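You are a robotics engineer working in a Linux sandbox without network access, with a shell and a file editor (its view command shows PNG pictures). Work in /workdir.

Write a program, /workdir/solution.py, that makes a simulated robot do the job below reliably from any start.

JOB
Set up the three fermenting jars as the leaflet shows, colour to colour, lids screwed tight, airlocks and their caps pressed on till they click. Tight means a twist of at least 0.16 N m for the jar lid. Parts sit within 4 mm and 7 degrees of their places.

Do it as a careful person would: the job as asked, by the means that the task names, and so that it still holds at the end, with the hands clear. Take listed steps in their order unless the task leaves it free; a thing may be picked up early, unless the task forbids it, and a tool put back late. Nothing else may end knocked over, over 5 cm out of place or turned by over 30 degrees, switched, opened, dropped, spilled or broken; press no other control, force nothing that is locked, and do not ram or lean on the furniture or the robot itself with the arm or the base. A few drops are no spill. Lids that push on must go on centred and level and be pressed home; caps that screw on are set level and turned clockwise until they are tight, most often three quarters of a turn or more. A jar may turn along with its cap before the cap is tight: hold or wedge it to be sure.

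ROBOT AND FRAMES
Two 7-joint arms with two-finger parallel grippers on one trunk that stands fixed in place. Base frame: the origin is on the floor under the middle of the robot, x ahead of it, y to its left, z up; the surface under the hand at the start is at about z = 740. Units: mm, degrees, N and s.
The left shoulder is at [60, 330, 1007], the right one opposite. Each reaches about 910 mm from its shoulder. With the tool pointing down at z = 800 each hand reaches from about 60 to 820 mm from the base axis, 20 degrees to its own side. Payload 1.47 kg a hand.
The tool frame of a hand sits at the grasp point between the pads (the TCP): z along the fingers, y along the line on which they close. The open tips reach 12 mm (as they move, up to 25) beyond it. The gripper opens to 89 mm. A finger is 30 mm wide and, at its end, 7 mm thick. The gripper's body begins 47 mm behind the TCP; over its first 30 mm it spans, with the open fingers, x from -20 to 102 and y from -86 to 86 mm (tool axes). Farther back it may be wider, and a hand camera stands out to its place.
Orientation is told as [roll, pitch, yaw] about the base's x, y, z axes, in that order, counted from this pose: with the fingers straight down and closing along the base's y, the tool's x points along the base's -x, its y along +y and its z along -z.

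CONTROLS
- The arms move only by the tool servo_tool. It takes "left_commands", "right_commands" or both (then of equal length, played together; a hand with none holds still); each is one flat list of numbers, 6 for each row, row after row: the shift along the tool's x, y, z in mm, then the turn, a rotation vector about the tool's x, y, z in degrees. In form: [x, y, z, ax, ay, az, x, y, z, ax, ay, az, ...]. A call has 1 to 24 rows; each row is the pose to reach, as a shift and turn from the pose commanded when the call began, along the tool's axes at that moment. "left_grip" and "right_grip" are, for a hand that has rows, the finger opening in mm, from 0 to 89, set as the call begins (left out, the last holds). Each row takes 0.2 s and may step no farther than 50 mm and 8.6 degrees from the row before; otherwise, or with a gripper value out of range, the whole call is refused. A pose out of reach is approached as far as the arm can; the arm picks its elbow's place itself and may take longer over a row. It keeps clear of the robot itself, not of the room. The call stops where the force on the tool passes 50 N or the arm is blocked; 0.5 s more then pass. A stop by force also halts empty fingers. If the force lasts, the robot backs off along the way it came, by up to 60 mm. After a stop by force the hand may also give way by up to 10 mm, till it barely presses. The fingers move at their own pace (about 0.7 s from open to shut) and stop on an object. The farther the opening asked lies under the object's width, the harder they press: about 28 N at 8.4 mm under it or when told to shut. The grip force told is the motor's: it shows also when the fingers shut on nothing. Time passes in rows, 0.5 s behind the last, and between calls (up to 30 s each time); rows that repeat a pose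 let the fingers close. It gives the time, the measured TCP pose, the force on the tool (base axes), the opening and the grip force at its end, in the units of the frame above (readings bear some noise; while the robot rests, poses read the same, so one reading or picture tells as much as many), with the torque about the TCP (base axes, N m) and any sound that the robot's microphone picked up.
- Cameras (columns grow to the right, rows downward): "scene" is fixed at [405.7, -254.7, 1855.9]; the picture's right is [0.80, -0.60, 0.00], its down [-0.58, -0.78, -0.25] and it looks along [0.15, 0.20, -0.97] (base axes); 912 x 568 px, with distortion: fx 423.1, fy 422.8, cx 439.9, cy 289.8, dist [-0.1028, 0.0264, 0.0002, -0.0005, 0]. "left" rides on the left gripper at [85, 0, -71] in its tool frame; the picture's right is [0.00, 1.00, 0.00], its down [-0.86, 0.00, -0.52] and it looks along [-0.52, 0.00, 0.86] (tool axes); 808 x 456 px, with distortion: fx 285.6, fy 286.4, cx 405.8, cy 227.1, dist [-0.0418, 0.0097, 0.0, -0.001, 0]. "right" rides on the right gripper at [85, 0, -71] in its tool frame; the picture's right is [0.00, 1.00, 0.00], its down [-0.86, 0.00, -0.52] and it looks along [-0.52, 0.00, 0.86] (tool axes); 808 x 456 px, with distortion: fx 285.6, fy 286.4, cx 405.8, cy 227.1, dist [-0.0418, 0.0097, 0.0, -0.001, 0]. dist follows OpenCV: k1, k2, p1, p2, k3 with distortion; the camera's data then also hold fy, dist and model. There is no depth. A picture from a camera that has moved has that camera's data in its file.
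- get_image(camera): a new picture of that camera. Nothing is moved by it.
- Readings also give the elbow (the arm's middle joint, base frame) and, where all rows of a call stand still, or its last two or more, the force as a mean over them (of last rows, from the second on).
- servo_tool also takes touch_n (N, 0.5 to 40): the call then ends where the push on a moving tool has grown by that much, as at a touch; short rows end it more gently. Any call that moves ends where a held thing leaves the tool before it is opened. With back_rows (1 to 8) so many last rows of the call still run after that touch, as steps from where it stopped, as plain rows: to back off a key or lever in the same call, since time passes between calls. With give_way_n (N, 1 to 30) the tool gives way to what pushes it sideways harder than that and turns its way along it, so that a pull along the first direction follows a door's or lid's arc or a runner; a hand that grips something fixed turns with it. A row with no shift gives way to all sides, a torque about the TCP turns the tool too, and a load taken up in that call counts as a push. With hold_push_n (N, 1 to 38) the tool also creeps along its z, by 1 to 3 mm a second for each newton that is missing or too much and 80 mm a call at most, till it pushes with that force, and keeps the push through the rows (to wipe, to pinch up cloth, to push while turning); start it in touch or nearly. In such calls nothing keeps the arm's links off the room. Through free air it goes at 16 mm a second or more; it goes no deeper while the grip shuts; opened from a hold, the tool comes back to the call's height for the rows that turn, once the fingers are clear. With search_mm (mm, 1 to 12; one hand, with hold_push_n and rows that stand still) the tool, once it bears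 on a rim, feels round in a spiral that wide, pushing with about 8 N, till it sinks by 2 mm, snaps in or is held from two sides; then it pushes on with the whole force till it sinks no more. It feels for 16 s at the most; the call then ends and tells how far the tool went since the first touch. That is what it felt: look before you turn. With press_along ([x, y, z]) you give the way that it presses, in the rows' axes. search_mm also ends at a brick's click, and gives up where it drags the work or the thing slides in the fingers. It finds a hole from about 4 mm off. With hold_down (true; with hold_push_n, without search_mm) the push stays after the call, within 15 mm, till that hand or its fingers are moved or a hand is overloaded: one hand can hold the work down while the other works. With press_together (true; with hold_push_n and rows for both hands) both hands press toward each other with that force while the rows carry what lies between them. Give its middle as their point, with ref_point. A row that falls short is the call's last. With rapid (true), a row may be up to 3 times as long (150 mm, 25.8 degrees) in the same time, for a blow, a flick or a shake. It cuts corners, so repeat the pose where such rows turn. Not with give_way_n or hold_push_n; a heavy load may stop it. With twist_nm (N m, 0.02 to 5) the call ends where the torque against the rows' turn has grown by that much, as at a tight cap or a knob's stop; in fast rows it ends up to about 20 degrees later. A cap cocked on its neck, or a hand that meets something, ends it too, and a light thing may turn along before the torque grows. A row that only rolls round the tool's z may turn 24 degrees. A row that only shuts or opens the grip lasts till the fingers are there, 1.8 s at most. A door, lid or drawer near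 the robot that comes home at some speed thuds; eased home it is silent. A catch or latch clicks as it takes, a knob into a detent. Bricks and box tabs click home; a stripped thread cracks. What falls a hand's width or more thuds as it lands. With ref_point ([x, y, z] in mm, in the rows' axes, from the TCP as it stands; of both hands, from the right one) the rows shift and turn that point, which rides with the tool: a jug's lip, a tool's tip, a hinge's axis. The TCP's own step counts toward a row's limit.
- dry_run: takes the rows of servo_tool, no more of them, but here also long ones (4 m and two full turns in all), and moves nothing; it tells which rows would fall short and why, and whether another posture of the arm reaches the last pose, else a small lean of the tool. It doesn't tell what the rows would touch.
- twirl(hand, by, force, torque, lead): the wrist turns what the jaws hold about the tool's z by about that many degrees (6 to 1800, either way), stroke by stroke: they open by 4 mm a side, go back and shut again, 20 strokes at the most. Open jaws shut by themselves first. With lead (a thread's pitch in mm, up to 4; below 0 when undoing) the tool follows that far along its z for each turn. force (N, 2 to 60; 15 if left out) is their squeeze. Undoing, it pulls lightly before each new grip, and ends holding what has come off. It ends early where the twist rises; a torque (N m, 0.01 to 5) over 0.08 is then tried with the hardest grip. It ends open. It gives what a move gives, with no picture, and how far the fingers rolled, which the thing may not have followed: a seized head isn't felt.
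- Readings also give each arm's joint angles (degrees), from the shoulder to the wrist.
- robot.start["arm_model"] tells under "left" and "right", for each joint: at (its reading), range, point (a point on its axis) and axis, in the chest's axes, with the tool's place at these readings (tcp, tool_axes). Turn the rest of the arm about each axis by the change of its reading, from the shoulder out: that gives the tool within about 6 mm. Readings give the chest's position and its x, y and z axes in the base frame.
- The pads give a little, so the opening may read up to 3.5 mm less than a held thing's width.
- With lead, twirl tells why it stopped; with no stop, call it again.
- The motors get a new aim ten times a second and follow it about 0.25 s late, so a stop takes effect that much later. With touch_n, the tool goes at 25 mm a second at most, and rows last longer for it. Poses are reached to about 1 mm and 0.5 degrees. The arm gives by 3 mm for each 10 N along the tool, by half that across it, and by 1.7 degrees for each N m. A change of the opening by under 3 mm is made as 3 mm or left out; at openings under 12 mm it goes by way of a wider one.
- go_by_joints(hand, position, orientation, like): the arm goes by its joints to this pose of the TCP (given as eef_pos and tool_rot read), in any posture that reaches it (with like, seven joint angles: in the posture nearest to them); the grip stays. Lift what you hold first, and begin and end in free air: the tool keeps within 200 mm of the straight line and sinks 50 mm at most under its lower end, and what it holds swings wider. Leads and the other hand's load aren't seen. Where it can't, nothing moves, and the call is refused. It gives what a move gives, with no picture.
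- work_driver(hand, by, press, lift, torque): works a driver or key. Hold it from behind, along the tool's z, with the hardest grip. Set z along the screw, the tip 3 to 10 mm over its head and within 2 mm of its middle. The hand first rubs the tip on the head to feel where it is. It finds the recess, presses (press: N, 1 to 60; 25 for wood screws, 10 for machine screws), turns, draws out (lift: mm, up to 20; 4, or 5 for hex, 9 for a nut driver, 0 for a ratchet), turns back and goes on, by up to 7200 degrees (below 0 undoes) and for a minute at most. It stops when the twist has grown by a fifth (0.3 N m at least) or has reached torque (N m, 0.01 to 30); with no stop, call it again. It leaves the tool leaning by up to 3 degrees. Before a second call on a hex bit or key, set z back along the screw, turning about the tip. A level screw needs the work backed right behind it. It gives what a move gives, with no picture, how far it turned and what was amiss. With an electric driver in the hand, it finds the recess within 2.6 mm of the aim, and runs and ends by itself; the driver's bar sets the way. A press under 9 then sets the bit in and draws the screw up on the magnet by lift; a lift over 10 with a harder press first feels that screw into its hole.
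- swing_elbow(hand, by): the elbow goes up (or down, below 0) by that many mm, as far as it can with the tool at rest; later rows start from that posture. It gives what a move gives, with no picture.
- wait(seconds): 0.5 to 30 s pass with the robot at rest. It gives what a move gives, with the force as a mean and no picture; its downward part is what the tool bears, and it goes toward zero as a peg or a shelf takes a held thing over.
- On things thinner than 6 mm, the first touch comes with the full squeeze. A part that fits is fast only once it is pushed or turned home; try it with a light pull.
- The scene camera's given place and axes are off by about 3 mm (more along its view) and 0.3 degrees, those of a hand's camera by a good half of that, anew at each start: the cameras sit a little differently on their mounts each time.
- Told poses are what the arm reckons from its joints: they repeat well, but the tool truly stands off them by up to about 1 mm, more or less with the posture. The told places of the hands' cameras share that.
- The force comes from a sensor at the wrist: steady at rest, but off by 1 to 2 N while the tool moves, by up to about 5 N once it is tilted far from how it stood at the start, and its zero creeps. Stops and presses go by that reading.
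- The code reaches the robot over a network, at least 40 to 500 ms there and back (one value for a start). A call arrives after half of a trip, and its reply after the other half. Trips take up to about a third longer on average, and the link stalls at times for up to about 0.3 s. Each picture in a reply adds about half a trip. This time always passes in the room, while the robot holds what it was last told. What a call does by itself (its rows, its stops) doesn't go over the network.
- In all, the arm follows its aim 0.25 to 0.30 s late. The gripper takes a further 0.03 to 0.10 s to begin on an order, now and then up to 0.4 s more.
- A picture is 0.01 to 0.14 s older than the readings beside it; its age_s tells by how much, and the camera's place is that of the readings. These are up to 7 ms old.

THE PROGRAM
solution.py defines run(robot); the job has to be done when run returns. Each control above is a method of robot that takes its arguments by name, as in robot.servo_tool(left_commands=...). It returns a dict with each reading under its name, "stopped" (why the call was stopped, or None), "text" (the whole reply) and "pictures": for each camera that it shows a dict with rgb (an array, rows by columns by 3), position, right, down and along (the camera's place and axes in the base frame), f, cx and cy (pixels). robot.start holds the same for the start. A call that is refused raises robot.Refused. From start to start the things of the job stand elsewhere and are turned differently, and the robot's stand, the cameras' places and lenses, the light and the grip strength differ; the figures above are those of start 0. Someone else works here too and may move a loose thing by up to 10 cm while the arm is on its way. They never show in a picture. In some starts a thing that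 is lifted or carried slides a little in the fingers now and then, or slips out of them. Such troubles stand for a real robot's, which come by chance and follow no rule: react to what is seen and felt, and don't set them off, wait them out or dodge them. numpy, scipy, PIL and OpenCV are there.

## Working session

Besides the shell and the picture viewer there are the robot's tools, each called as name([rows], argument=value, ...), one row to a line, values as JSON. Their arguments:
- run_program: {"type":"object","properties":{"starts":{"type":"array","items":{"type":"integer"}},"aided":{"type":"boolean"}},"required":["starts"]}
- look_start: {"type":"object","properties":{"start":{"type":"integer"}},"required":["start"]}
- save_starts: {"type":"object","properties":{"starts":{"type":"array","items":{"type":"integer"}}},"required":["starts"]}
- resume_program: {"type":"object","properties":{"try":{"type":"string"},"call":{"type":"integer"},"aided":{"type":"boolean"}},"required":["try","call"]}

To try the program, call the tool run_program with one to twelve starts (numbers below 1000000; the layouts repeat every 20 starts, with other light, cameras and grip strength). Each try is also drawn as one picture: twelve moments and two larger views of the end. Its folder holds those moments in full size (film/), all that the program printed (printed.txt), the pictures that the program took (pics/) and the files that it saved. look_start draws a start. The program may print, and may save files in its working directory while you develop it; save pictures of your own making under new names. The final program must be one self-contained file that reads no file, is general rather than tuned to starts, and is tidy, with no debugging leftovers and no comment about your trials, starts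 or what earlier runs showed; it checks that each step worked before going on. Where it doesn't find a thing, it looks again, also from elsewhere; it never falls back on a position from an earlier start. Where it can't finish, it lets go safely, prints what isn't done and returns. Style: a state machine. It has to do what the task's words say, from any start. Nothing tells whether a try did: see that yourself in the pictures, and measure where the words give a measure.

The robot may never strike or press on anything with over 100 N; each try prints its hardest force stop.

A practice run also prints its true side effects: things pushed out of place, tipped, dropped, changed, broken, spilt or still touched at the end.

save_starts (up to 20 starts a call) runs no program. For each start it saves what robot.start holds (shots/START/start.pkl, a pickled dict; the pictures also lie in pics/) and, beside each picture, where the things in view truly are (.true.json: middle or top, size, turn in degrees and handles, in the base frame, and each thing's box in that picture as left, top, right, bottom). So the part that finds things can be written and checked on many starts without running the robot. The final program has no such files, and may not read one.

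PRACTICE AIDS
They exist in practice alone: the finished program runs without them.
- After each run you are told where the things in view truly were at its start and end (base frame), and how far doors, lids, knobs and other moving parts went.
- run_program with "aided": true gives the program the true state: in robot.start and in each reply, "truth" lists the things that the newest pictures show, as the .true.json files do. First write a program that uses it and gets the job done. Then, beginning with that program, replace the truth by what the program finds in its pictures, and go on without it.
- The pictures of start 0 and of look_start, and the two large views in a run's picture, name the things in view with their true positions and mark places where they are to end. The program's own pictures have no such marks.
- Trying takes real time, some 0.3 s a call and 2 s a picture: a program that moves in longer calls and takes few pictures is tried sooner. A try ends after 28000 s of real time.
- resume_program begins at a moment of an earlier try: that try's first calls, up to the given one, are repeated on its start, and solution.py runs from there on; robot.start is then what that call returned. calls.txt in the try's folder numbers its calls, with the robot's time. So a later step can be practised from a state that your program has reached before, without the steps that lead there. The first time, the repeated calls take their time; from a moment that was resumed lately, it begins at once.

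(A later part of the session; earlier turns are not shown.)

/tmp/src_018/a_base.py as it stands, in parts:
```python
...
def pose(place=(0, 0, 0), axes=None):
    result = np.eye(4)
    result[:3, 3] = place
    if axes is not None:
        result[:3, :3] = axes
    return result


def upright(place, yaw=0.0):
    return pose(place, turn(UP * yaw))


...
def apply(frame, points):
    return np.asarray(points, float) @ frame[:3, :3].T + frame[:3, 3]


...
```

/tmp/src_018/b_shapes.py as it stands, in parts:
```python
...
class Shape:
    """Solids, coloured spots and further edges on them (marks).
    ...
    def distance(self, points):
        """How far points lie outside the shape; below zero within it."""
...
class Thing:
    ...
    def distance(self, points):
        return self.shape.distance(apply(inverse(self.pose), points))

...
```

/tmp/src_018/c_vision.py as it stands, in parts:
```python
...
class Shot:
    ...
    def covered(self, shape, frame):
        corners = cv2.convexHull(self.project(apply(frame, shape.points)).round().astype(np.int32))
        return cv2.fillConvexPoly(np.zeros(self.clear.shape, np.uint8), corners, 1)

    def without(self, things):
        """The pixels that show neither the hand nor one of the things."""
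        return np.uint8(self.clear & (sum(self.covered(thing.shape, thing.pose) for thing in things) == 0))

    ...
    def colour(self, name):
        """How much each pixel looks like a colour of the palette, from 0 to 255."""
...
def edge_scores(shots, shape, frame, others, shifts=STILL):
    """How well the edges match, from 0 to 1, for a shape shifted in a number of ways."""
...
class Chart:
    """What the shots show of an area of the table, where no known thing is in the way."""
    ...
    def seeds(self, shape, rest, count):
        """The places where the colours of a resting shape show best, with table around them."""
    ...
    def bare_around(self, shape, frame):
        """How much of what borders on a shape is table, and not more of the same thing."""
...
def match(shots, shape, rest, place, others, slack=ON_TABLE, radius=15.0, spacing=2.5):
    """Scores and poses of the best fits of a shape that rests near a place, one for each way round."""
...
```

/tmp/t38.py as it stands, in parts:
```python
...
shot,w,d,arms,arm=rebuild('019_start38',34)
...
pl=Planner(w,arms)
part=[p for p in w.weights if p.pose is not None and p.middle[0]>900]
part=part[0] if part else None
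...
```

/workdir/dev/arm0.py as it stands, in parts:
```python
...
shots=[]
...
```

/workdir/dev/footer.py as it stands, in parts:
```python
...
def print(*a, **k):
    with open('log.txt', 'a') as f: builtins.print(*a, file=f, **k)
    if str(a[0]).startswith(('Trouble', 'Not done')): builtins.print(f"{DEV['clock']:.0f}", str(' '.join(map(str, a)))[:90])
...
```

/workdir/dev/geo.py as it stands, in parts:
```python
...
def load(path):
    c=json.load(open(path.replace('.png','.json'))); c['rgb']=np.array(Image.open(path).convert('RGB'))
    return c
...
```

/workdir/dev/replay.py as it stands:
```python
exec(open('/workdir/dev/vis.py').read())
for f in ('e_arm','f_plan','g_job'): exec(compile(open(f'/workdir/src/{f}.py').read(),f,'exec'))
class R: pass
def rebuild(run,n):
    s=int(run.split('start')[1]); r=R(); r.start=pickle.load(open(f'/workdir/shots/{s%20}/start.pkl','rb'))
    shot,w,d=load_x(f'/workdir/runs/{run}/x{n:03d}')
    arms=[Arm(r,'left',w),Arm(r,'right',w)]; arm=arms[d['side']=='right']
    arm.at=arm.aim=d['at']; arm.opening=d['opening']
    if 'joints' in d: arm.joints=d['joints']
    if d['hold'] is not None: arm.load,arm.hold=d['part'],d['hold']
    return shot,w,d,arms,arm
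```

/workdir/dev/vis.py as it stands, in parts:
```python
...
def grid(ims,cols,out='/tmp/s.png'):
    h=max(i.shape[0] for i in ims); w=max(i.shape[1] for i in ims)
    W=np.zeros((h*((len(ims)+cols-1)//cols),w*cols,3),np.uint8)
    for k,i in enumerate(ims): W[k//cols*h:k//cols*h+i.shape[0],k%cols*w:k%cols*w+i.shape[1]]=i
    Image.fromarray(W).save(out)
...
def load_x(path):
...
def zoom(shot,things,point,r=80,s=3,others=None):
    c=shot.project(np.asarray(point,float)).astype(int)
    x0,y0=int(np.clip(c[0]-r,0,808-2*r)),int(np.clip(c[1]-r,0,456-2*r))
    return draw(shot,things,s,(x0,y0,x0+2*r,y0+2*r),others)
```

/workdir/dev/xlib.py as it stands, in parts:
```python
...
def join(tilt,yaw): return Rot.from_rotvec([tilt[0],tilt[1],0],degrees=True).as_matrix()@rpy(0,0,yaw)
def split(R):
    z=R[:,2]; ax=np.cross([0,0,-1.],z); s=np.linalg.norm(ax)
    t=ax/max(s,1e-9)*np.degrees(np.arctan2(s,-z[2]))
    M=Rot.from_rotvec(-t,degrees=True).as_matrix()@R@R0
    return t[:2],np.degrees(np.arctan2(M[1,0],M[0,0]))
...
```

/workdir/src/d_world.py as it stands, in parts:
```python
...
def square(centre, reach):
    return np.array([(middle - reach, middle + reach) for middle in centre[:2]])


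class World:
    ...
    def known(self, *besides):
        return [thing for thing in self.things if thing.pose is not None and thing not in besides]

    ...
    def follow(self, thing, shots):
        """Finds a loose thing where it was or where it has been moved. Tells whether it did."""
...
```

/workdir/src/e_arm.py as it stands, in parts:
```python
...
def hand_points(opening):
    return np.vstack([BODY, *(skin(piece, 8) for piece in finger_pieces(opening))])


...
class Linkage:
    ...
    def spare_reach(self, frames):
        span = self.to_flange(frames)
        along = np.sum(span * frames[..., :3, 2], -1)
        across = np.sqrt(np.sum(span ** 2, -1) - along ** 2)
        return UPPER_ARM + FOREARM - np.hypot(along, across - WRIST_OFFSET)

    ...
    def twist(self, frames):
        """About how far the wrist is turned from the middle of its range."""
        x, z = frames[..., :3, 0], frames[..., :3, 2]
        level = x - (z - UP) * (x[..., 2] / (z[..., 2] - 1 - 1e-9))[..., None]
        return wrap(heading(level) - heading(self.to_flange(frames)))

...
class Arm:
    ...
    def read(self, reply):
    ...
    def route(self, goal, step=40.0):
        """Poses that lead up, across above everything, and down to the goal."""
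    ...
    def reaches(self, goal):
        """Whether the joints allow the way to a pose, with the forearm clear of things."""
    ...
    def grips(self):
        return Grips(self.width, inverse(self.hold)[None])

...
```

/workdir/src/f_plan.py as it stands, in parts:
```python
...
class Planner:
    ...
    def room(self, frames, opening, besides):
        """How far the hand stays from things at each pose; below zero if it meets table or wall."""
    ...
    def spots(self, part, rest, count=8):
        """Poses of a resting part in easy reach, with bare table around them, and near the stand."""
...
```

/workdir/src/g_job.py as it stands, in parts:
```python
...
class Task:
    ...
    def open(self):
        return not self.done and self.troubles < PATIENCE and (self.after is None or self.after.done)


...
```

```bash
cd /workdir; export OMP_NUM_THREADS=1; cat /tmp/v.py; python3 /tmp/v.py 019_start38 32 33 34 35
```

```text
exec(open('/workdir/dev/vis.py').read())
run=sys.argv[1]; ims=[]
for n in sys.argv[2:]:
    shot,w,d=load_x(f'/workdir/runs/{run}/x{int(n):03d}')
    im=draw(shot,w.known(),1); cv2.putText(im,f"{n} {d['state']}",(5,20),0,0.7,(255,255,255),2)
    ims.append(im)
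grid(ims,2)
```

View /tmp/s.png

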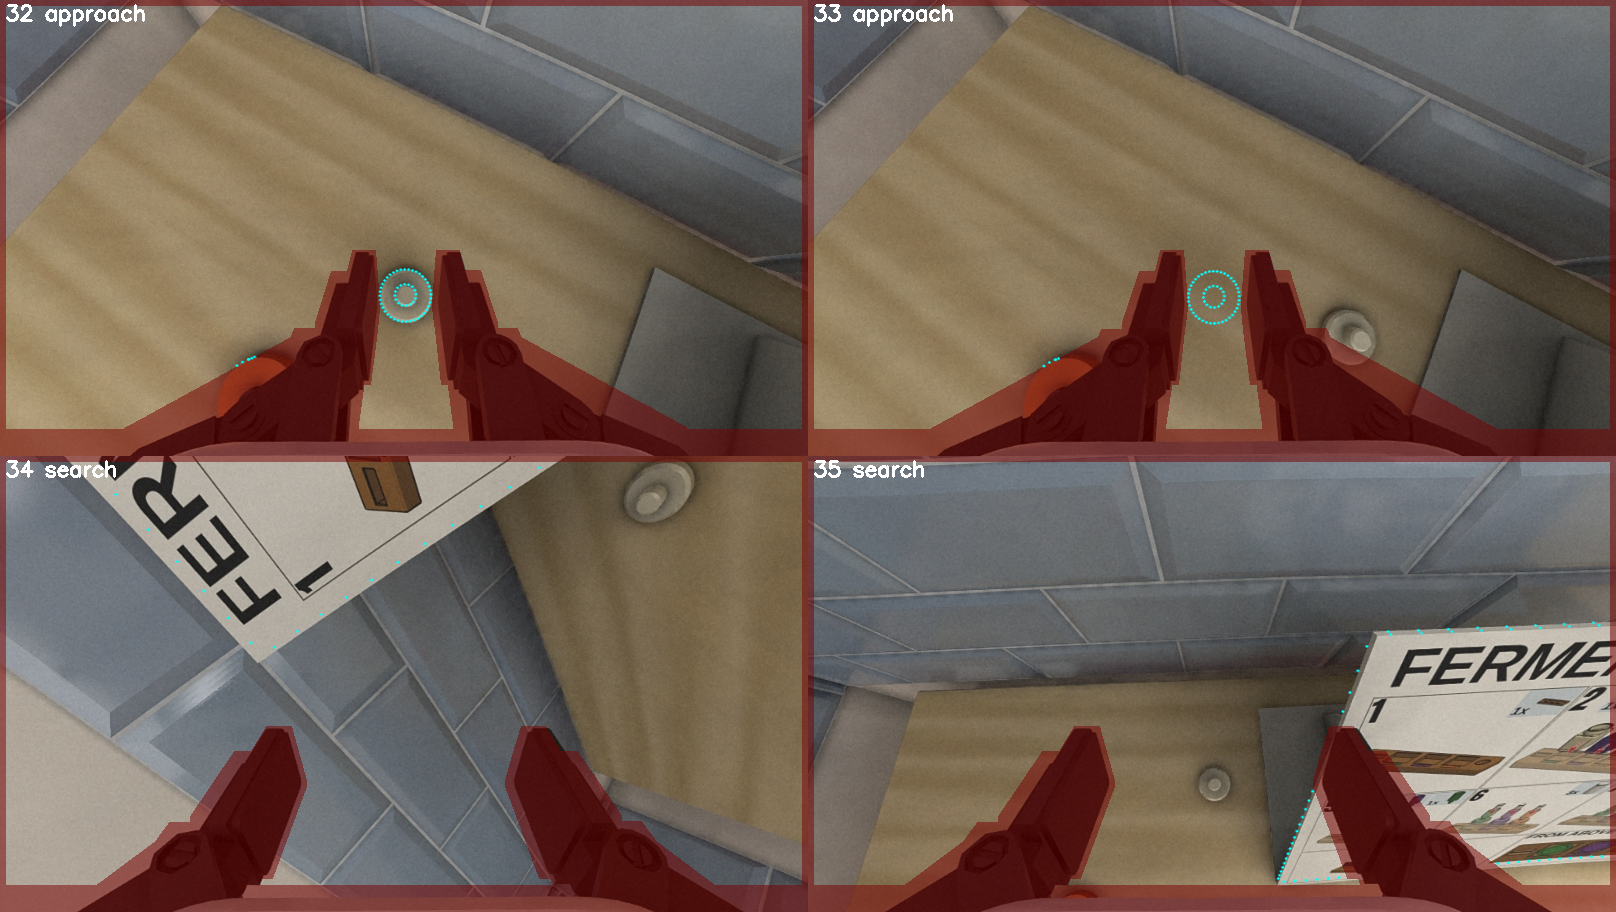

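```bash
cd /workdir; export OMP_NUM_THREADS=1; cat > /tmp/t38b.py <<'E'
exec(open('/tmp/t38.py').read().split("G=grips")[0])
a=arms[0]
tilts=(45,50,55,60,65)
G=grips(13.8,15.5,tilts)
yaws=np.arange(0,360,5)
fr=(part.pose@np.array([upright(0,y) for y in yaws]))[None]@G.poses[:,None]
for g,t in enumerate(tilts):
    sp=a.linkage.spare_reach(fr[g]); out=[]
    for k in np.flatnonzero(sp>-2):
        f=fr[g,k]
        joints=a.joints
        for fm in a.route(f): joints=a.linkage.follow(joints,fm,True)
        out.append(f"tw{a.linkage.twist(f):.0f} sp{sp[k]:.0f} room{pl.room([f],27.8,[part])[0]:.0f} j6 {joints[5]:.0f} {a.reaches(f)}")
    print(t,' | '.join(out))
pts=apply(fr[0,a.linkage.spare_reach(fr[0]).argmax()],hand_points(28))
dd=w.leaflet.distance(pts); print(pts[dd.argmin()],dd.min(), apply(w.leaflet.pose,[(210,0,0),(-210,0,0),(210,0,300),(-210,0,300)]))
E
python3 /tmp/t38b.py
```

```text
[[-175. -116. -175.   -3. -175.  -95. -175.]
 [ 175.  118.  175.  181.  175.  178.  175.]]
[937.  303.  752.6] [913.49  30.98 871.9 ] [838.5  30.  742. ]
45 tw-17 sp-2 room-2 j6 16 True | tw-10 sp1 room-4 j6 14 True | tw-4 sp2 room-3 j6 12 True | tw2 sp2 room-6 j6 13 True | tw9 sp1 room-10 j6 13 True | tw15 sp-1 room-12 j6 15 True
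50 tw-30 sp-1 room6 j6 22 True | tw-24 sp4 room1 j6 20 True | tw-17 sp7 room-3 j6 16 True | tw-11 sp9 room-4 j6 11 True | tw-4 sp10 room-3 j6 8 False | tw2 sp10 room-6 j6 7 False | tw9 sp9 room-10 j6 10 True | tw15 sp7 room-12 j6 15 True | tw22 sp5 room-12 j6 19 True | tw28 sp1 room-12 j6 21 True
55 tw-37 sp0 room15 j6 26 True | tw-30 sp6 room8 j6 24 True | tw-24 sp10 room2 j6 17 True | tw-18 sp13 room-3 j6 11 True | tw-11 sp14 room-5 j6 6 False | tw-4 sp15 room-3 j6 0 False | tw2 sp15 room-3 j6 -1 False | tw9 sp14 room-9 j6 4 False | tw16 sp13 room-12 j6 10 False | tw22 sp11 room-12 j6 15 True | tw29 sp7 room-12 j6 22 True | tw35 sp2 room-12 j6 26 True
60 tw-37 sp5 room18 j6 29 True | tw-31 sp11 room11 j6 22 True | tw-25 sp14 room4 j6 16 True | tw-18 sp16 room-2 j6 10 False | tw-11 sp17 room-6 j6 4 False | tw-4 sp17 room-4 j6 -2 False | tw2 sp17 room-3 j6 -10 False | tw9 sp17 room-6 j6 2 False | tw16 sp16 room-11 j6 8 False | tw23 sp15 room-12 j6 14 True | tw29 sp12 room-9 j6 20 True | tw36 sp7 room-12 j6 27 True | tw42 sp-0 room-12 j6 32 True
65 tw-44 sp1 room27 j6 35 True | tw-38 sp8 room20 j6 29 True | tw-32 sp14 room13 j6 23 True | tw-25 sp17 room6 j6 17 True | tw-18 sp18 room-0 j6 11 False | tw-11 sp17 room-6 j6 5 False | tw-4 sp16 room-5 j6 -16 False | tw2 sp16 room-5 j6 -17 False | tw9 sp17 room-9 j6 3 False | tw16 sp18 room-12 j6 9 False | tw23 sp17 room-12 j6 15 True | tw30 sp15 room-12 j6 21 True | tw36 sp10 room-12 j6 27 True | tw43 sp3 room-12 j6 33 True
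[896.43 247.   845.99] 6.224339384443707 [[ 841.25 -179.98  742.  ]
 [ 835.75  239.98  742.  ]
 [ 991.24 -178.02 1001.81]
 [ 985.74  241.95 1001.81]]
```

```bash
cd /workdir; grep -v "^      elbow\|lower\|recover\|straighten" runs/019_start20/log.txt | sed -n 6,120p | cut -c1-150; cat dev/search_test.py
```

```text
      snap weight [-0.7 -0.6 -0. ]
      snap green airlock [-1.  -0.3 -0. ]
table [ 230. 1062. -692.  592.] cameras [[0.51, 0.45, -1.13, -0.14, 0.05, -0.16], [0.06, 2.12, 0.42, 0.02, 0.07, 0.01]] missing []
   117 survey l [620.2 -49.8 900.8] yaw -94 lean 0 o 88.8 j [53, 52, -37, 58, 29, 77, 108]
== 117 cpu 25 cabbage jar at [674.6 202.5 778. ] -> stand: left w 55.4 cost 0.0 leans [0, 0] psi [-45, 19]
      x17 measure cabbage jar True 0.42 moved [-0.1  0.4 -0. ] [ 0.  -0.   0.4]
   126 approach l [674.5 202.3 863.5] yaw 124 lean 0 o 68.8 j [25, 38, -17, 83, 12, 62, -51]
   132 grasp l [674.6 203.1 797.8] yaw 124 lean 0 o 56.0 j [23, 43, -15, 86, 13, 54, -52]
      * ['stopped in row 5 (left hand): the held thing left the tool; the commanded pose is now the measured one']
Trouble: the left arm did not get there (stopped in row 5 (left hand): the held thing left the tool; the commanded pose is now the measured one)
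      x20 measure orange lid False 0.00 moved [0. 0. 0.] [0. 0. 0.]
      seek cabbage jar [634. 258.] 0.39; orange lid [630. 445.] 0.57
   151 search l [674.4 203.3 960.4] yaw -72 lean 0 o 88.8 j [41, 40, -46, 73, 28, 79, 105]
== 151 cpu 39 cabbage jar at [633.7 258.2 778. ] -> stand: left w 55.4 cost 0.0 leans [0, 0] psi [-41, 19]
      x21 measure cabbage jar True 0.28 moved [ 0.1  0.  -0. ] [-0.  0. -0.]
      snap cabbage jar [ 0.  -1.4 -0. ]
   169 approach l [633.  259.  863.5] yaw 132 lean 0 o 69.6 j [24, 28, -19, 99, 10, 55, -48]
Trouble: the cabbage jar sat askew in the fingers
== 180 cpu 39 cabbage jar at [633.8 256.8 778. ] -> stand: left w 55.4 cost 0.0 leans [0, 0] psi [-35, 19]
      x22 measure cabbage jar True 0.26 moved [-0.3  0.1 -0. ] [-0. -0.  1.]
      snap cabbage jar [ 0.   2.2 -0. ]
   181 approach l [633.8 256.7 863.4] yaw 138 lean 0 o 70.0 j [25, 28, -21, 98, 12, 56, -42]
   187 grasp l [633.6 259.1 797.9] yaw 133 lean 0 o 56.4 j [24, 34, -19, 101, 14, 48, -50]
      * ['stopped in row 6 (left hand): the held thing left the tool; the commanded pose is now the measured one']
Trouble: the left arm did not get there (stopped in row 6 (left hand): the held thing left the tool; the commanded pose is now the measured one)
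      x25 measure weight False 0.06 moved [0. 0. 0.] [0. 0. 0.]
      seek cabbage jar [590. 262.] 0.36; weight [546. 307.] 0.29 TIPPED 127
   205 search l [632.4 259.1 959.7] yaw -67 lean 0 o 88.8 j [43, 28, -46, 90, 20, 71, 107]
== 205 cpu 47 cabbage jar at [590.2 262.4 778. ] -> stand: left w 55.4 cost 0.1 leans [0, 0] psi [-35, 19]
      x26 measure cabbage jar True 0.24 moved [-0.2  0.5 -0. ] [ 0.   0.  -0.3]
      x26 measure weight False 0.04 moved [0. 0. 0.] [0. 0. 0.]
      seek weight -
   218 approach l [590.4 262.1 862.8] yaw 137 lean 0 o 68.8 j [26, 20, -20, 110, 9, 51, -42]
   224 grasp l [590.3 263.1 799. ] yaw 137 lean 0 o 56.4 j [24, 26, -18, 113, 11, 42, -44]
   230 carry l [637.6  24.5 840.1] yaw 171 lean 0 o 56.4 j [40, 45, -18, 76, 14, 62, 12]
      x27 in hand cabbage jar [ 0.2 -0.  -2.  -0.   0.5 -0. ] score 0.18
   234 seat l [636.8  24.2 837.2] yaw 171 lean 1 o 56.4 j [40, 45, -18, 74, 14, 63, 12]
      x28 in hand cabbage jar [-0.  -0.1  0.1  0.   0.4 -0. ] score 0.18
   239 seat l [636.9  24.7 837.4] yaw 171 lean 1 o 56.0 j [39, 46, -17, 74, 14, 64, 11]
      x29 in hand cabbage jar [-0.2 -0.   0.   0.   0.1 -0. ] score 0.17
   244 seat l [637.7  23.8 837.6] yaw 171 lean 1 o 56.0 j [39, 46, -17, 73, 14, 64, 12]
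      x30 in hand cabbage jar [ 0.1 -0.  -1.  -0.   0.2 -0. ] score 0.17
Trouble: the cabbage jar does not go in
   271 carry l [636.9  24.  836.5] yaw 172 lean 1 o 56.0 j [36, 45, -12, 73, 10, 63, 14]
      x34 in hand cabbage jar [-0.3 -0.1  0.1 -0.  -0.6  0. ] score 0.25
   276 seat l [636.   24.6 837. ] yaw 171 lean 0 o 56.0 j [36, 44, -12, 75, 10, 62, 14]
      x35 in hand cabbage jar [-0.2 -0.   0.2 -0.  -0.5 -0. ] score 0.26
   280 seat l [639.3  23.4 836.6] yaw 171 lean 0 o 56.0 j [36, 45, -12, 75, 10, 62, 14]
      x36 in hand cabbage jar [-0.2 -0.1  0.1  0.   0.3 -0. ] score 0.25
   284 seat l [638.6  25.7 836.7] yaw 171 lean 0 o 56.0 j [36, 45, -12, 75, 10, 62, 14]
      x37 in hand cabbage jar [-0.3 -0.1 -0.1 -0.  -0.4 -0. ] score 0.25
Trouble: the cabbage jar does not go in
      x41 in hand cabbage jar [ 0.2 -0.   0.1 -0.   0.4  0. ] score 0.24
   316 set_down l [400.7 360.  868.5] yaw 180 lean 0 o 65.6 j [31, -19, -37, 150, -16, 47, 7]
      x44 measure weight False 0.05 moved [0. 0. 0.] [0. 0. 0.]
      seek cabbage jar [386. 360.] 0.32 TIPPED 90; weight [545. 305.] 0.57
   334 search l [400.3 359.6 960.6] yaw -55 lean 0 o 88.4 j [-42, -30, 33, 141, 17, 65, 105]
== 334 cpu 59 beetroot jar at [691.2 446.6 778. ] -> stand: left w 55.4 cost 0.2 leans [0, 0] psi [15, -65]
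      x45 measure beetroot jar True 0.43 moved [-0.1 -0.  -0. ] [ 0.  -0.   1.5]
      x45 measure orange lid False 0.08 moved [0. 0. 0.] [0. 0. 0.]
      seek orange lid -
   345 approach l [690.7 447.6 863.1] yaw -155 lean 0 o 69.6 j [-34, 44, 34, 78, -25, 66, 28]
   352 grasp l [690.9 446.5 798.3] yaw -153 lean 0 o 56.4 j [-28, 47, 24, 81, -21, 57, 27]
   362 carry l [627.  -50.8 841.4] yaw 81 lean 0 o 56.4 j [19, 54, 28, 62, -23, 69, -54]
      x46 in hand beetroot jar [-0.2 -0.1  0.4 -0.   0.   0. ] score 0.42
   367 seat l [625.6 -51.  810.6] yaw 81 lean 0 o 56.4 j [19, 56, 27, 62, -24, 67, -54]
      x47 sits beetroot jar True 0.39
   371 verify l [626.1 -50.6 897.5] yaw 81 lean 0 o 66.0 j [20, 52, 27, 55, -22, 78, -56]
== 371 cpu 61 carrot jar at [758.9  -1.1 778. ] -> stand: left w 55.4 cost 1.1 leans [15, 15] psi [-18, -64]
      x48 measure carrot jar True 0.45 moved [-0.6  0.3  0. ] [-0.  -0.  -0.9]
   375 approach l [756.6  -0.4 863.1] yaw 138 lean 15 o 70.0 j [17, 64, 18, 41, -13, 62, -14]
   381 grasp l [757.    0.6 797.6] yaw 137 lean 15 o 56.4 j [17, 68, 18, 45, -14, 54, -14]
   386 carry l [ 615.2 -123.6  838.2] yaw 81 lean 15 o 56.4 j [18, 58, 33, 60, -16, 60, -56]
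      x49 in hand carrot jar [-1.2 -0.1 -0.2 -0.  -0.  -0.1] score 0.38
   392 seat l [ 614.  -123.6  809.4] yaw 81 lean 15 o 56.4 j [18, 60, 32, 62, -17, 57, -56]
      x50 sits carrot jar True 0.41
   397 verify l [ 613.9 -125.6  897.5] yaw 81 lean 3 o 65.6 j [31, 61, 25, 38, -23, 81, -53]
== 397 cpu 65 cabbage jar at [386.  359.7 767.7] -> stand: left w 55.4 cost 0.2 leans [10, 10] psi [-5, 37] VIA [423.8 409.6 767.8]
      x51 measure cabbage jar True 0.30 moved [ 0.4  0.3 -0. ] [-0.  0.  0.]
   404 approach l [398.5 358.7 839.5] yaw 180 lean 10 o 69.6 j [-12, -5, 8, 144, 0, 51, -4]
   410 grasp l [401.7 359.7 773.7] yaw 180 lean 10 o 56.0 j [-12, 5, 7, 146, -3, 38, -3]
      x52 in hand cabbage jar [-1.3  0.  -1.1 -0.   0.1  0. ] score 0.39
   421 set_down l [410.  392.3 838.7] yaw -128 lean 10 o 65.6 j [-16, -4, 2, 144, 9, 48, 32]
      seek cabbage jar [402. 379.] 0.35 TIPPED 90
   436 search l [400.4 380.3 960.9] yaw -52 lean 0 o 88.4 j [-40, -28, 28, 141, 14, 64, 108]
== 436 cpu 72 cabbage jar at [401.5 378.6 767.7] -> stand: left w 55.4 cost 3.0 leans [50, 40] psi [76, -6] VIA [400. 380. 740.]
      x56 measure cabbage jar False 0.19 moved [0. 0. 0.] [0. 0. 0.]
      seek cabbage jar [409. 392.] 0.32
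      snap cabbage jar [-4.8 -6.3 -0. ]
Trouble: the cabbage jar, or something beside it, has been moved
== 452 cpu 74 cabbage jar at [403.9 385.8 778. ] -> stand: left w 55.4 cost 0.2 leans [0, 0] psi [-42, -71]
      x57 measure cabbage jar False 0.15 moved [0. 0. 0.] [0. 0. 0.]
      seek cabbage jar [409. 389.] 0.23
      snap cabbage jar [-0.6  3.4  0. ]
Trouble: the cabbage jar, or something beside it, has been moved
== 460 cpu 75 cabbage jar at [408.3 392.4 778. ] -> stand: left w 55.4 cost 0.2 leans [0, 0] psi [40, -71]
      x58 measure cabbage jar False 0.19 moved [0. 0. 0.] [0. 0. 0.]
      seek cabbage jar [408. 388.] 0.28
      snap cabbage jar [-2.  0. -0.]
   463 approach l [408.1 392.4 862.4] yaw -130 lean 0 o 69.6 j [6, -13, -17, 149, -5, 44, 44]
   470 grasp l [406.9 387.4 798.1] yaw -129 lean 0 o 56.0 j [7, -3, -17, 153, -2, 30, 44]
   478 carry l [639.3  24.5 840. ] yaw 81 lean 0 o 56.0 j [26, 44, 3, 75, -2, 61, -69]
      x59 in hand cabbage jar [-0.4 -0.  -0.9  0.  -0.  -0. ] score 0.28
   483 seat l [638.8  24.5 838.4] yaw 81 lean 0 o 56.0 j [26, 44, 3, 75, -2, 61, -70]
      x60 in hand cabbage jar [-0.2 -0.1 -0.1 -0.   0.1 -0. ] score 0.27
   487 seat l [634.4  25.1 838.4] yaw 81 lean 0 o 56.0 j [26, 43, 3, 76, -3, 61, -70]
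      x61 in hand cabbage jar [-0.1 -0.1  0.1  0.   0.  -0. ] score 0.28
   492 seat l [637.4  21.9 838.8] yaw 81 lean 0 o 56.0 j [26, 44, 3, 74, -3, 62, -69]
      x62 in hand cabbage jar [-0.2 -0.2  3.1  0.  -0.3 -0. ] score 0.32
Trouble: the cabbage jar does not go in
   519 carry l [636.5  23.9 841.4] yaw 81 lean 0 o 56.0 j [22, 43, 8, 76, -6, 62, -67]
      x66 in hand cabbage jar [-0.2 -0.1  0.2  0.  -0.2 -0. ] score 0.29
   524 seat l [635.2  21.8 841.6] yaw 80 lean 1 o 56.0 j [23, 43, 7, 76, -5, 61, -69]
      x67 in hand cabbage jar [-0.2 -0.   0.2  0.  -0.  -0. ] score 0.32
   529 seat l [639.2  22.9 842.4] yaw 81 lean 0 o 56.0 j [23, 44, 7, 74, -5, 62, -69]
exec(open('/workdir/dev/vis.py').read())
import re
# replays every local search of some runs and compares with what the run went on with
for run in sys.argv[1:]:
    fs=sorted(glob.glob(f'/workdir/runs/{run}/x*.pkl')); i=0
    st=[f.split('_')[-1][:-4] for f in fs]
    while i<len(fs)-3:
        if st[i:i+3]==['search']*3 and (i==0 or st[i-1]!='search') and st[i+3]!='search':
            L=[load_x(f) for f in fs[i:i+3]]; shots=[l[0] for l in L]; w=L[0][1]; d=L[0][2]
            part=d['part']; k=w.things.index(part); then=pickle.load(open(fs[i+3],'rb'))['poses'][k]
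            t0=time.time(); c=L[1][2]['at'][:3,3]
            w.seek([part],shots,square(c,300),spare=6,fallen=True)
            new=None if part.pose is None else (part.middle.round(),round(float(part.score),2),part.pose[:3,2].round(1))
            same=then is not None and part.pose is not None and norm(apply(then,part.shape.middle)-part.middle)<3 and then[:3,2]@part.pose[:3,2]>0.98
            print(run,i+1,part.name,f'{time.time()-t0:.0f}s',*(['same',new[1]] if same else ['DIFF',new,None if then is None else (apply(then,part.shape.middle).round(),then[:3,2].round(1))]),flush=True)
            i+=3
        else: i+=1
```

```bash
cd /workdir; export OMP_NUM_THREADS=1; cat > /tmp/j.py <<'E'
exec(open('/workdir/dev/vis.py').read())
ims=[]
for n,p in ((17,(674,202)),(18,(634,258)),(19,(634,258)),(20,(634,258)),(21,(634,258)),(23,(590,262)),(24,(590,262)),(26,(590,262)),(53,(402,379)),(54,(402,379)),(55,(402,379)),(56,(402,379))):
    shot,w,d=load_x(f'/workdir/runs/019_start20/x{n:03d}')
    r=100 if d['state']=='approach' else 50
    im=zoom(shot,[],(*p,775),r,400//(2*r)); cv2.putText(im,f"{n} {d['state']}",(5,20),0,0.7,(255,255,255),2); ims.append(im)
grid(ims,4)
E
python3 /tmp/j.py
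```

```text
(no output)
```

View /tmp/s.png

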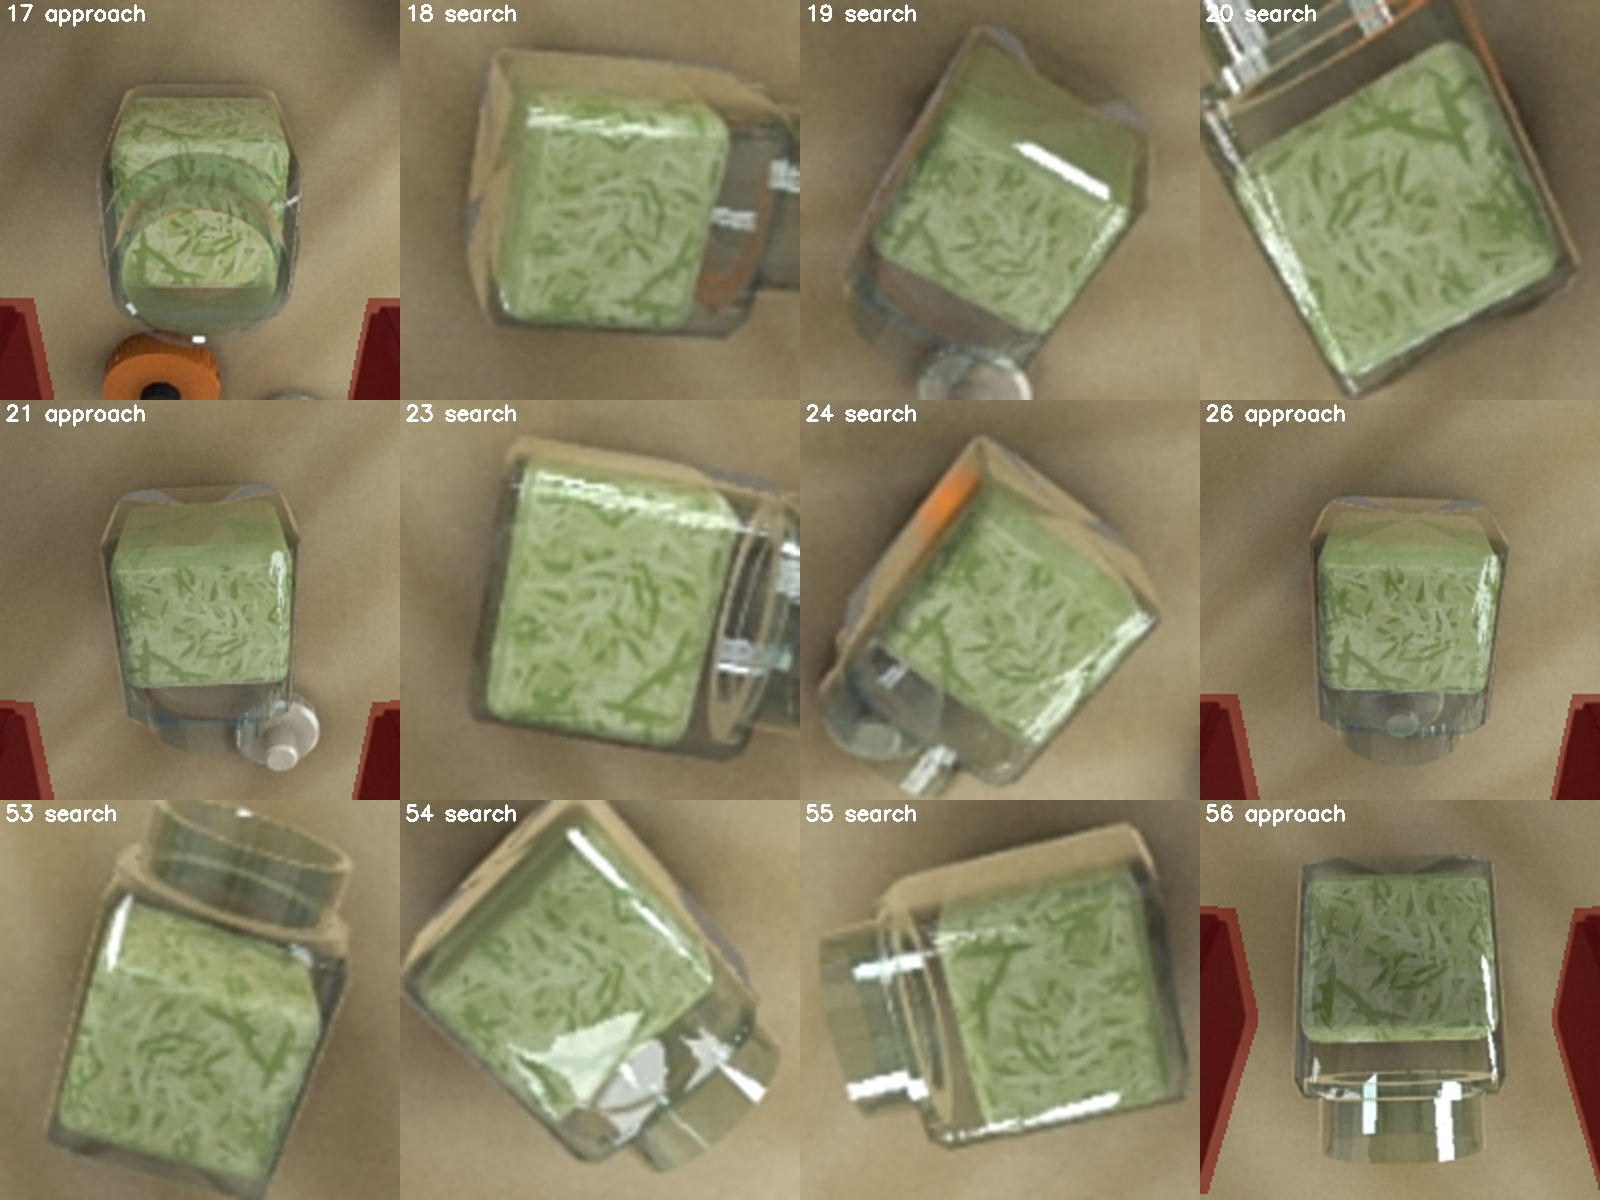

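```bash
cd /workdir; export OMP_NUM_THREADS=1; cat > /tmp/j2.py <<'E'
exec(open('/workdir/dev/vis.py').read())
ims=[]
for ns,p in (((18,19,20),(634,258)),((23,24,25),(590,262)),((53,54,55),(402,379))):
    L=[load_x(f'/workdir/runs/019_start20/x{n:03d}') for n in ns]; shots=[l[0] for l in L]; w=L[0][1]; jar=w.jars[0]; jar.pose=None
    chart=Chart(shots,square(np.array(p,float),150),w.known())
    res=[]
    for rest in (jar.shape.rest,*jar.shape.falls):
        for place in chart.seeds(jar.shape,rest,7):
            for sc,fr in match(shots,jar.shape,rest,place,w.known()):
                res.append((sc,chart.bare_around(jar.shape,fr),fr))
    res.sort(key=lambda r:-r[0])
    for sc,b,fr in res[:6]: print(ns,round(sc,2),round(b,2),round(edge_scores(shots,jar.shape,fr,w.known())[0],2),apply(fr,jar.shape.middle).round(),fr[:3,2].round(2))
    jar.pose=[r for r in res if abs(r[2][2,2])<0.5][0][2]
    for s in shots: ims.append(zoom(s,[jar],jar.middle,66,3))
    jar.pose=[r for r in res if abs(r[2][2,2])>0.5][0][2]
    ims.append(zoom(shots[0],[jar],jar.middle,66,3))
grid(ims,4)
E
python3 /tmp/j2.py
```

```text
(18, 19, 20) 0.39 0.76 0.42 [634. 260. 778.] [0. 0. 1.]
(18, 19, 20) 0.38 0.77 0.42 [634. 259. 778.] [-0.  0.  1.]
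(18, 19, 20) 0.38 0.76 0.42 [636. 258. 778.] [0. 0. 1.]
(18, 19, 20) 0.38 0.76 0.42 [636. 258. 778.] [0. 0. 1.]
(18, 19, 20) 0.34 0.76 0.37 [632. 258. 778.] [-0.  0.  1.]
(18, 19, 20) 0.3 0.77 0.31 [627. 266. 768.] [-0.74  0.67  0.  ]
(23, 24, 25) 0.36 0.75 0.42 [590. 263. 778.] [-0. -0.  1.]
(23, 24, 25) 0.36 0.75 0.42 [591. 263. 778.] [0. 0. 1.]
(23, 24, 25) 0.35 0.75 0.41 [590. 264. 778.] [0. 0. 1.]
(23, 24, 25) 0.35 0.75 0.41 [589. 264. 778.] [-0. -0.  1.]
(23, 24, 25) 0.33 0.75 0.39 [593. 261. 778.] [0. 0. 1.]
(23, 24, 25) 0.32 0.75 0.36 [588. 259. 778.] [-0. -0.  1.]
(53, 54, 55) 0.36 0.71 0.42 [411. 390. 778.] [-0.  0.  1.]
(53, 54, 55) 0.36 0.71 0.42 [411. 390. 778.] [-0.  0.  1.]
(53, 54, 55) 0.35 0.72 0.42 [410. 389. 778.] [-0.  0.  1.]
(53, 54, 55) 0.35 0.71 0.42 [410. 389. 778.] [ 0. -0.  1.]
(53, 54, 55) 0.35 0.71 0.42 [412. 388. 778.] [ 0. -0.  1.]
(53, 54, 55) 0.35 0.86 0.39 [402. 379. 768.] [-0.64 -0.77  0.  ]
```

View /tmp/s.png

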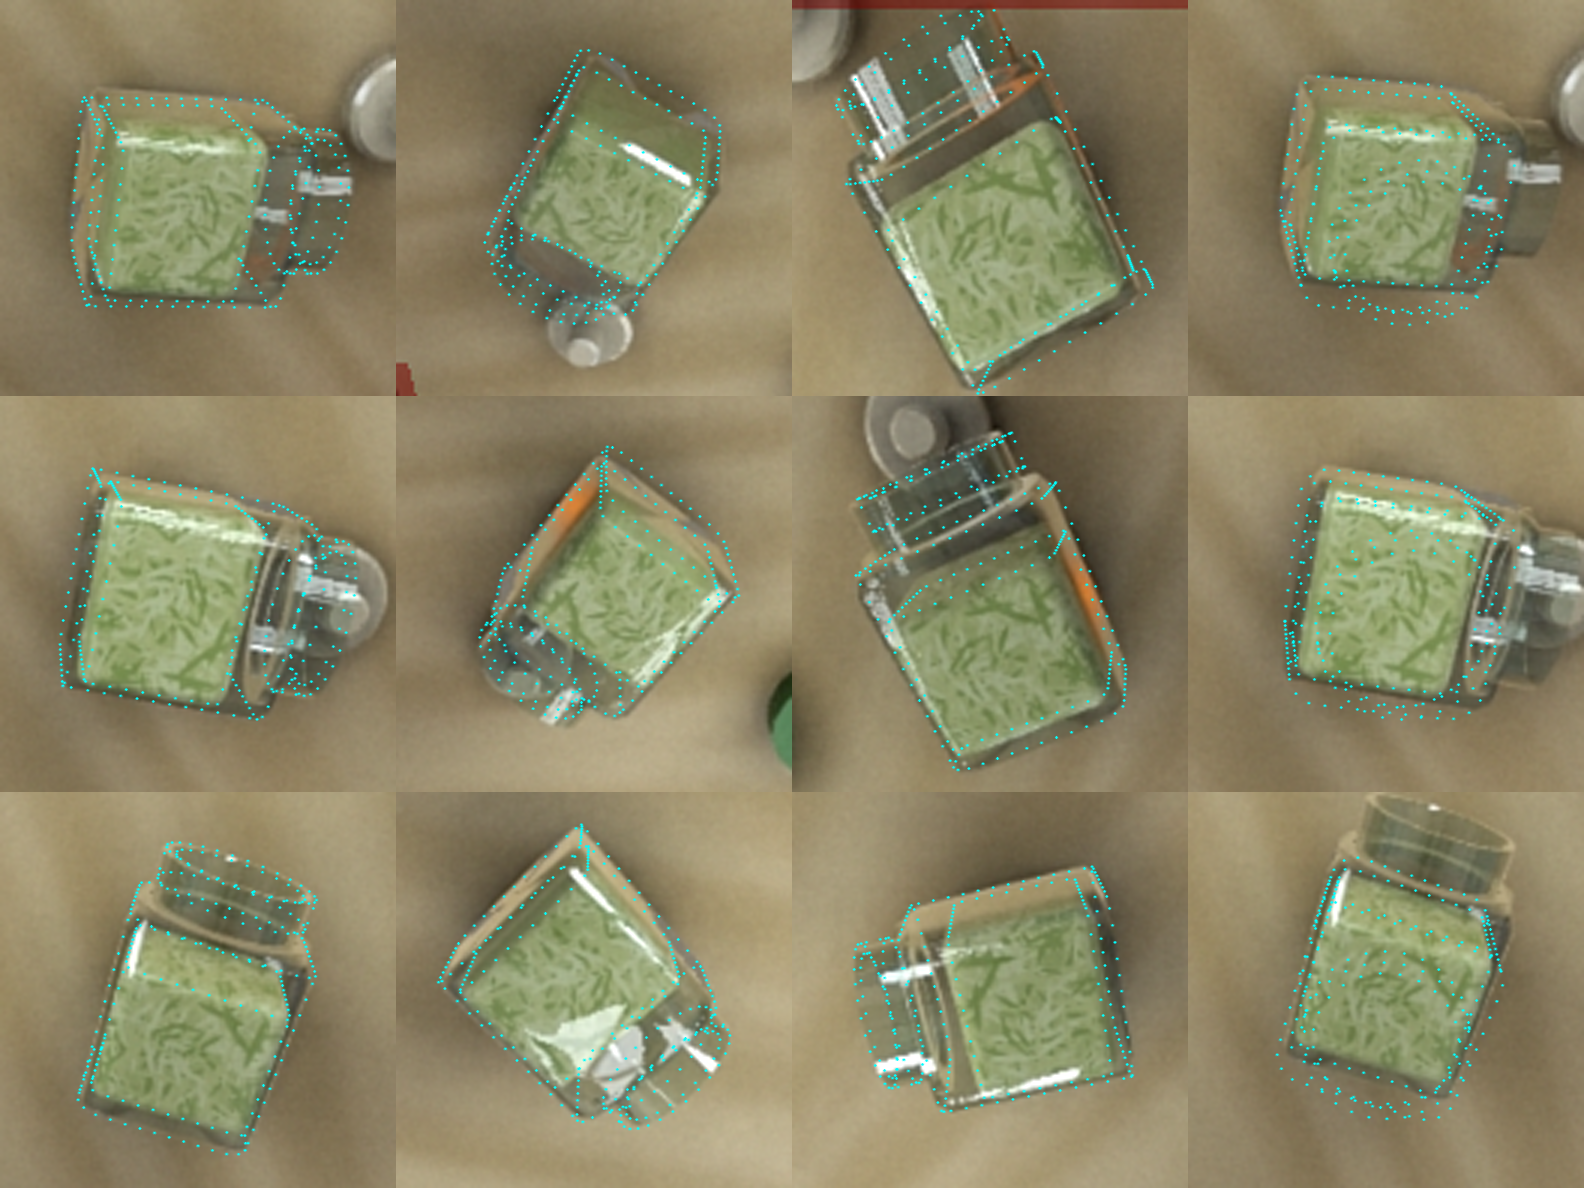

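```bash
cd /workdir; export OMP_NUM_THREADS=1; cat > /tmp/j3.py <<'E'
exec(open('/workdir/dev/vis.py').read())
C=pickle.load(open('/tmp/jarcases.pkl','rb')); print(C)
E
python3 /tmp/j3.py
```

```text
[('/workdir/runs/015_start6', 24), ('/workdir/runs/017_start9', 299), ('/workdir/runs/017_start9', 303), ('/workdir/runs/017_start9', 307), ('/workdir/runs/017_start9', 311), ('/workdir/runs/017_start9', 317), ('/workdir/runs/018_start13', 25), ('/workdir/runs/018_start17', 22), ('/workdir/runs/018_start18', 18), ('/workdir/runs/019_start20', 18), ('/workdir/runs/019_start20', 23), ('/workdir/runs/019_start20', 42), ('/workdir/runs/019_start20', 53), ('/workdir/runs/019_start20', 74), ('/workdir/runs/019_start20', 125), ('/workdir/runs/019_start20', 130), ('/workdir/runs/019_start20', 149)]
```

```bash
cd /workdir; export OMP_NUM_THREADS=1; cat > /tmp/j3.py <<'E'
exec(open('/workdir/dev/vis.py').read())
C=pickle.load(open('/tmp/jarcases.pkl','rb'))
ims=[]; out={}
for run,n in C:
    L=[load_x(f'{run}/x{k:03d}') for k in (n,n+1,n+2)]; shots=[l[0] for l in L]; w=L[0][1]; jar=L[0][2]['part']; jar.pose=None
    chart=Chart(shots,square(L[1][2]['at'][:3,3],300).clip(*(w.table+(-40,40)).T[...,None]),w.known())
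    res=[(sc,fr) for rest in (jar.shape.rest,*jar.shape.falls) for place in chart.seeds(jar.shape,rest,7) for sc,fr in match(shots,jar.shape,rest,place,w.known()) if sc>0.15]
    out[run,n]=res
pickle.dump(out,open('/tmp/jarfits.pkl','wb'))
E
time python3 /tmp/j3.py
cat > /tmp/j4.py <<'E'
exec(open('/workdir/dev/vis.py').read())
out=pickle.load(open('/tmp/jarfits.pkl','rb')); ims=[]
for (run,n),res in out.items():
    L=[load_x(f'{run}/x{k:03d}') for k in (n,n+1,n+2)]; shots=[l[0] for l in L]; w=L[0][1]; jar=L[0][2]['part']; jar.pose=None
    opens=[s.without(w.known()) for s in shots]; col=jar.shape.spots[0].colour
    fill=Shape([jar.shape.solids[0]],[])
    def meas(fr):
        a=np.zeros(6)
        for s,m in zip(shots,opens):
            cov=s.covered(jar.shape,fr); t=s.colour('table')/255
            inner,outer=(cv2.dilate(cov,np.ones((z,z))) for z in (5,13)); b=(outer>inner)&(m>0)
            rim=(cov>cv2.erode(cov,np.ones((11,11))))&(m>0)
            f=s.covered(fill,fr)*m; c=s.colour(col)/255*m*cv2.dilate(cov,np.ones((25,25)))
            a+=[t[b].sum(),b.sum(),t[rim].sum(),rim.sum(),(c*f).sum(),np.maximum(c,f).sum()]
        return a[0]/a[1],a[2]/a[3],a[4]/a[5]
    rows=[(sc,*meas(fr),fr) for sc,fr in res]
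    txt=f"{run[-11:]} {n} {col[:4]} "
    for name,sel in (('up',lambda f:abs(f[2,2])>0.5),('lying',lambda f:abs(f[2,2])<0.5)):
        r=[x for x in rows if sel(x[4])]
        if r:
            b=max(r,key=lambda x:x[0]*max(x[1]-x[2],0.01)); txt+=f"| {name} sc {b[0]:.2f} out {b[1]:.2f} in {b[2]:.2f} iou {b[3]:.2f} old {b[0]*b[1]**2:.2f} new {b[0]*(b[1]-b[2])**2:.2f} "
            if name=='up': p=apply(b[4],jar.shape.middle)
    print(txt); im=zoom(shots[1],[],p,60,2); cv2.putText(im,f"{run[-11:]} {n}",(5,20),0,0.6,(255,255,255),2); ims.append(im)
grid(ims,6)
E
python3 /tmp/j4.py
```

```text
/015_start6 24 carr | up sc 0.48 out 0.66 in 0.37 iou 0.54 old 0.21 new 0.04 | lying sc 0.30 out 0.67 in 0.40 iou 0.48 old 0.13 new 0.02 
/017_start9 299 carr | up sc 0.29 out 0.77 in 0.49 iou 0.43 old 0.17 new 0.02 | lying sc 0.26 out 0.88 in 0.49 iou 0.45 old 0.20 new 0.04 
/017_start9 303 carr | up sc 0.28 out 0.75 in 0.49 iou 0.41 old 0.15 new 0.02 | lying sc 0.24 out 0.87 in 0.50 iou 0.43 old 0.18 new 0.03 
/017_start9 307 carr | up sc 0.29 out 0.76 in 0.54 iou 0.44 old 0.17 new 0.02 | lying sc 0.23 out 0.89 in 0.50 iou 0.46 old 0.18 new 0.03 
/017_start9 311 carr | up sc 0.30 out 0.74 in 0.54 iou 0.44 old 0.16 new 0.01 | lying sc 0.23 out 0.86 in 0.50 iou 0.45 old 0.17 new 0.03 
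/017_start9 317 carr | up sc 0.27 out 0.74 in 0.50 iou 0.43 old 0.15 new 0.02 | lying sc 0.23 out 0.85 in 0.50 iou 0.44 old 0.17 new 0.03 
018_start13 25 cabb | up sc 0.49 out 0.75 in 0.47 iou 0.58 old 0.27 new 0.04 | lying sc 0.23 out 0.79 in 0.51 iou 0.53 old 0.14 new 0.02 
018_start17 22 beet | up sc 0.51 out 0.88 in 0.39 iou 0.58 old 0.39 new 0.12 | lying sc 0.26 out 0.85 in 0.54 iou 0.54 old 0.19 new 0.03 
018_start18 18 cabb | up sc 0.52 out 0.87 in 0.41 iou 0.63 old 0.39 new 0.11 | lying sc 0.25 out 0.85 in 0.44 iou 0.60 old 0.18 new 0.04 
019_start20 18 cabb | up sc 0.39 out 0.77 in 0.58 iou 0.68 old 0.23 new 0.01 | lying sc 0.30 out 0.77 in 0.54 iou 0.69 old 0.18 new 0.02 
019_start20 23 cabb | up sc 0.27 out 0.72 in 0.48 iou 0.63 old 0.14 new 0.02 | lying sc 0.26 out 0.75 in 0.41 iou 0.68 old 0.15 new 0.03 
019_start20 42 cabb | up sc 0.31 out 0.75 in 0.44 iou 0.58 old 0.17 new 0.03 | lying sc 0.32 out 0.88 in 0.56 iou 0.66 old 0.24 new 0.03 
019_start20 53 cabb | up sc 0.32 out 0.74 in 0.50 iou 0.62 old 0.17 new 0.02 | lying sc 0.35 out 0.86 in 0.58 iou 0.67 old 0.26 new 0.03 
019_start20 74 cabb | up sc 0.31 out 0.75 in 0.47 iou 0.58 old 0.17 new 0.02 | lying sc 0.33 out 0.89 in 0.54 iou 0.66 old 0.27 new 0.04 
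019_start20 125 cabb | up sc 0.32 out 0.76 in 0.50 iou 0.63 old 0.19 new 0.02 | lying sc 0.41 out 0.82 in 0.61 iou 0.70 old 0.28 new 0.02 
019_start20 130 cabb | up sc 0.53 out 0.84 in 0.53 iou 0.62 old 0.38 new 0.05 | lying sc 0.26 out 0.83 in 0.60 iou 0.59 old 0.18 new 0.01 
019_start20 149 cabb | up sc 0.54 out 0.85 in 0.53 iou 0.62 old 0.39 new 0.06 | lying sc 0.20 out 0.82 in 0.54 iou 0.62 old 0.14 new 0.02 
real	1m26.834s
user	1m26.195s
sys	0m0.240s
```

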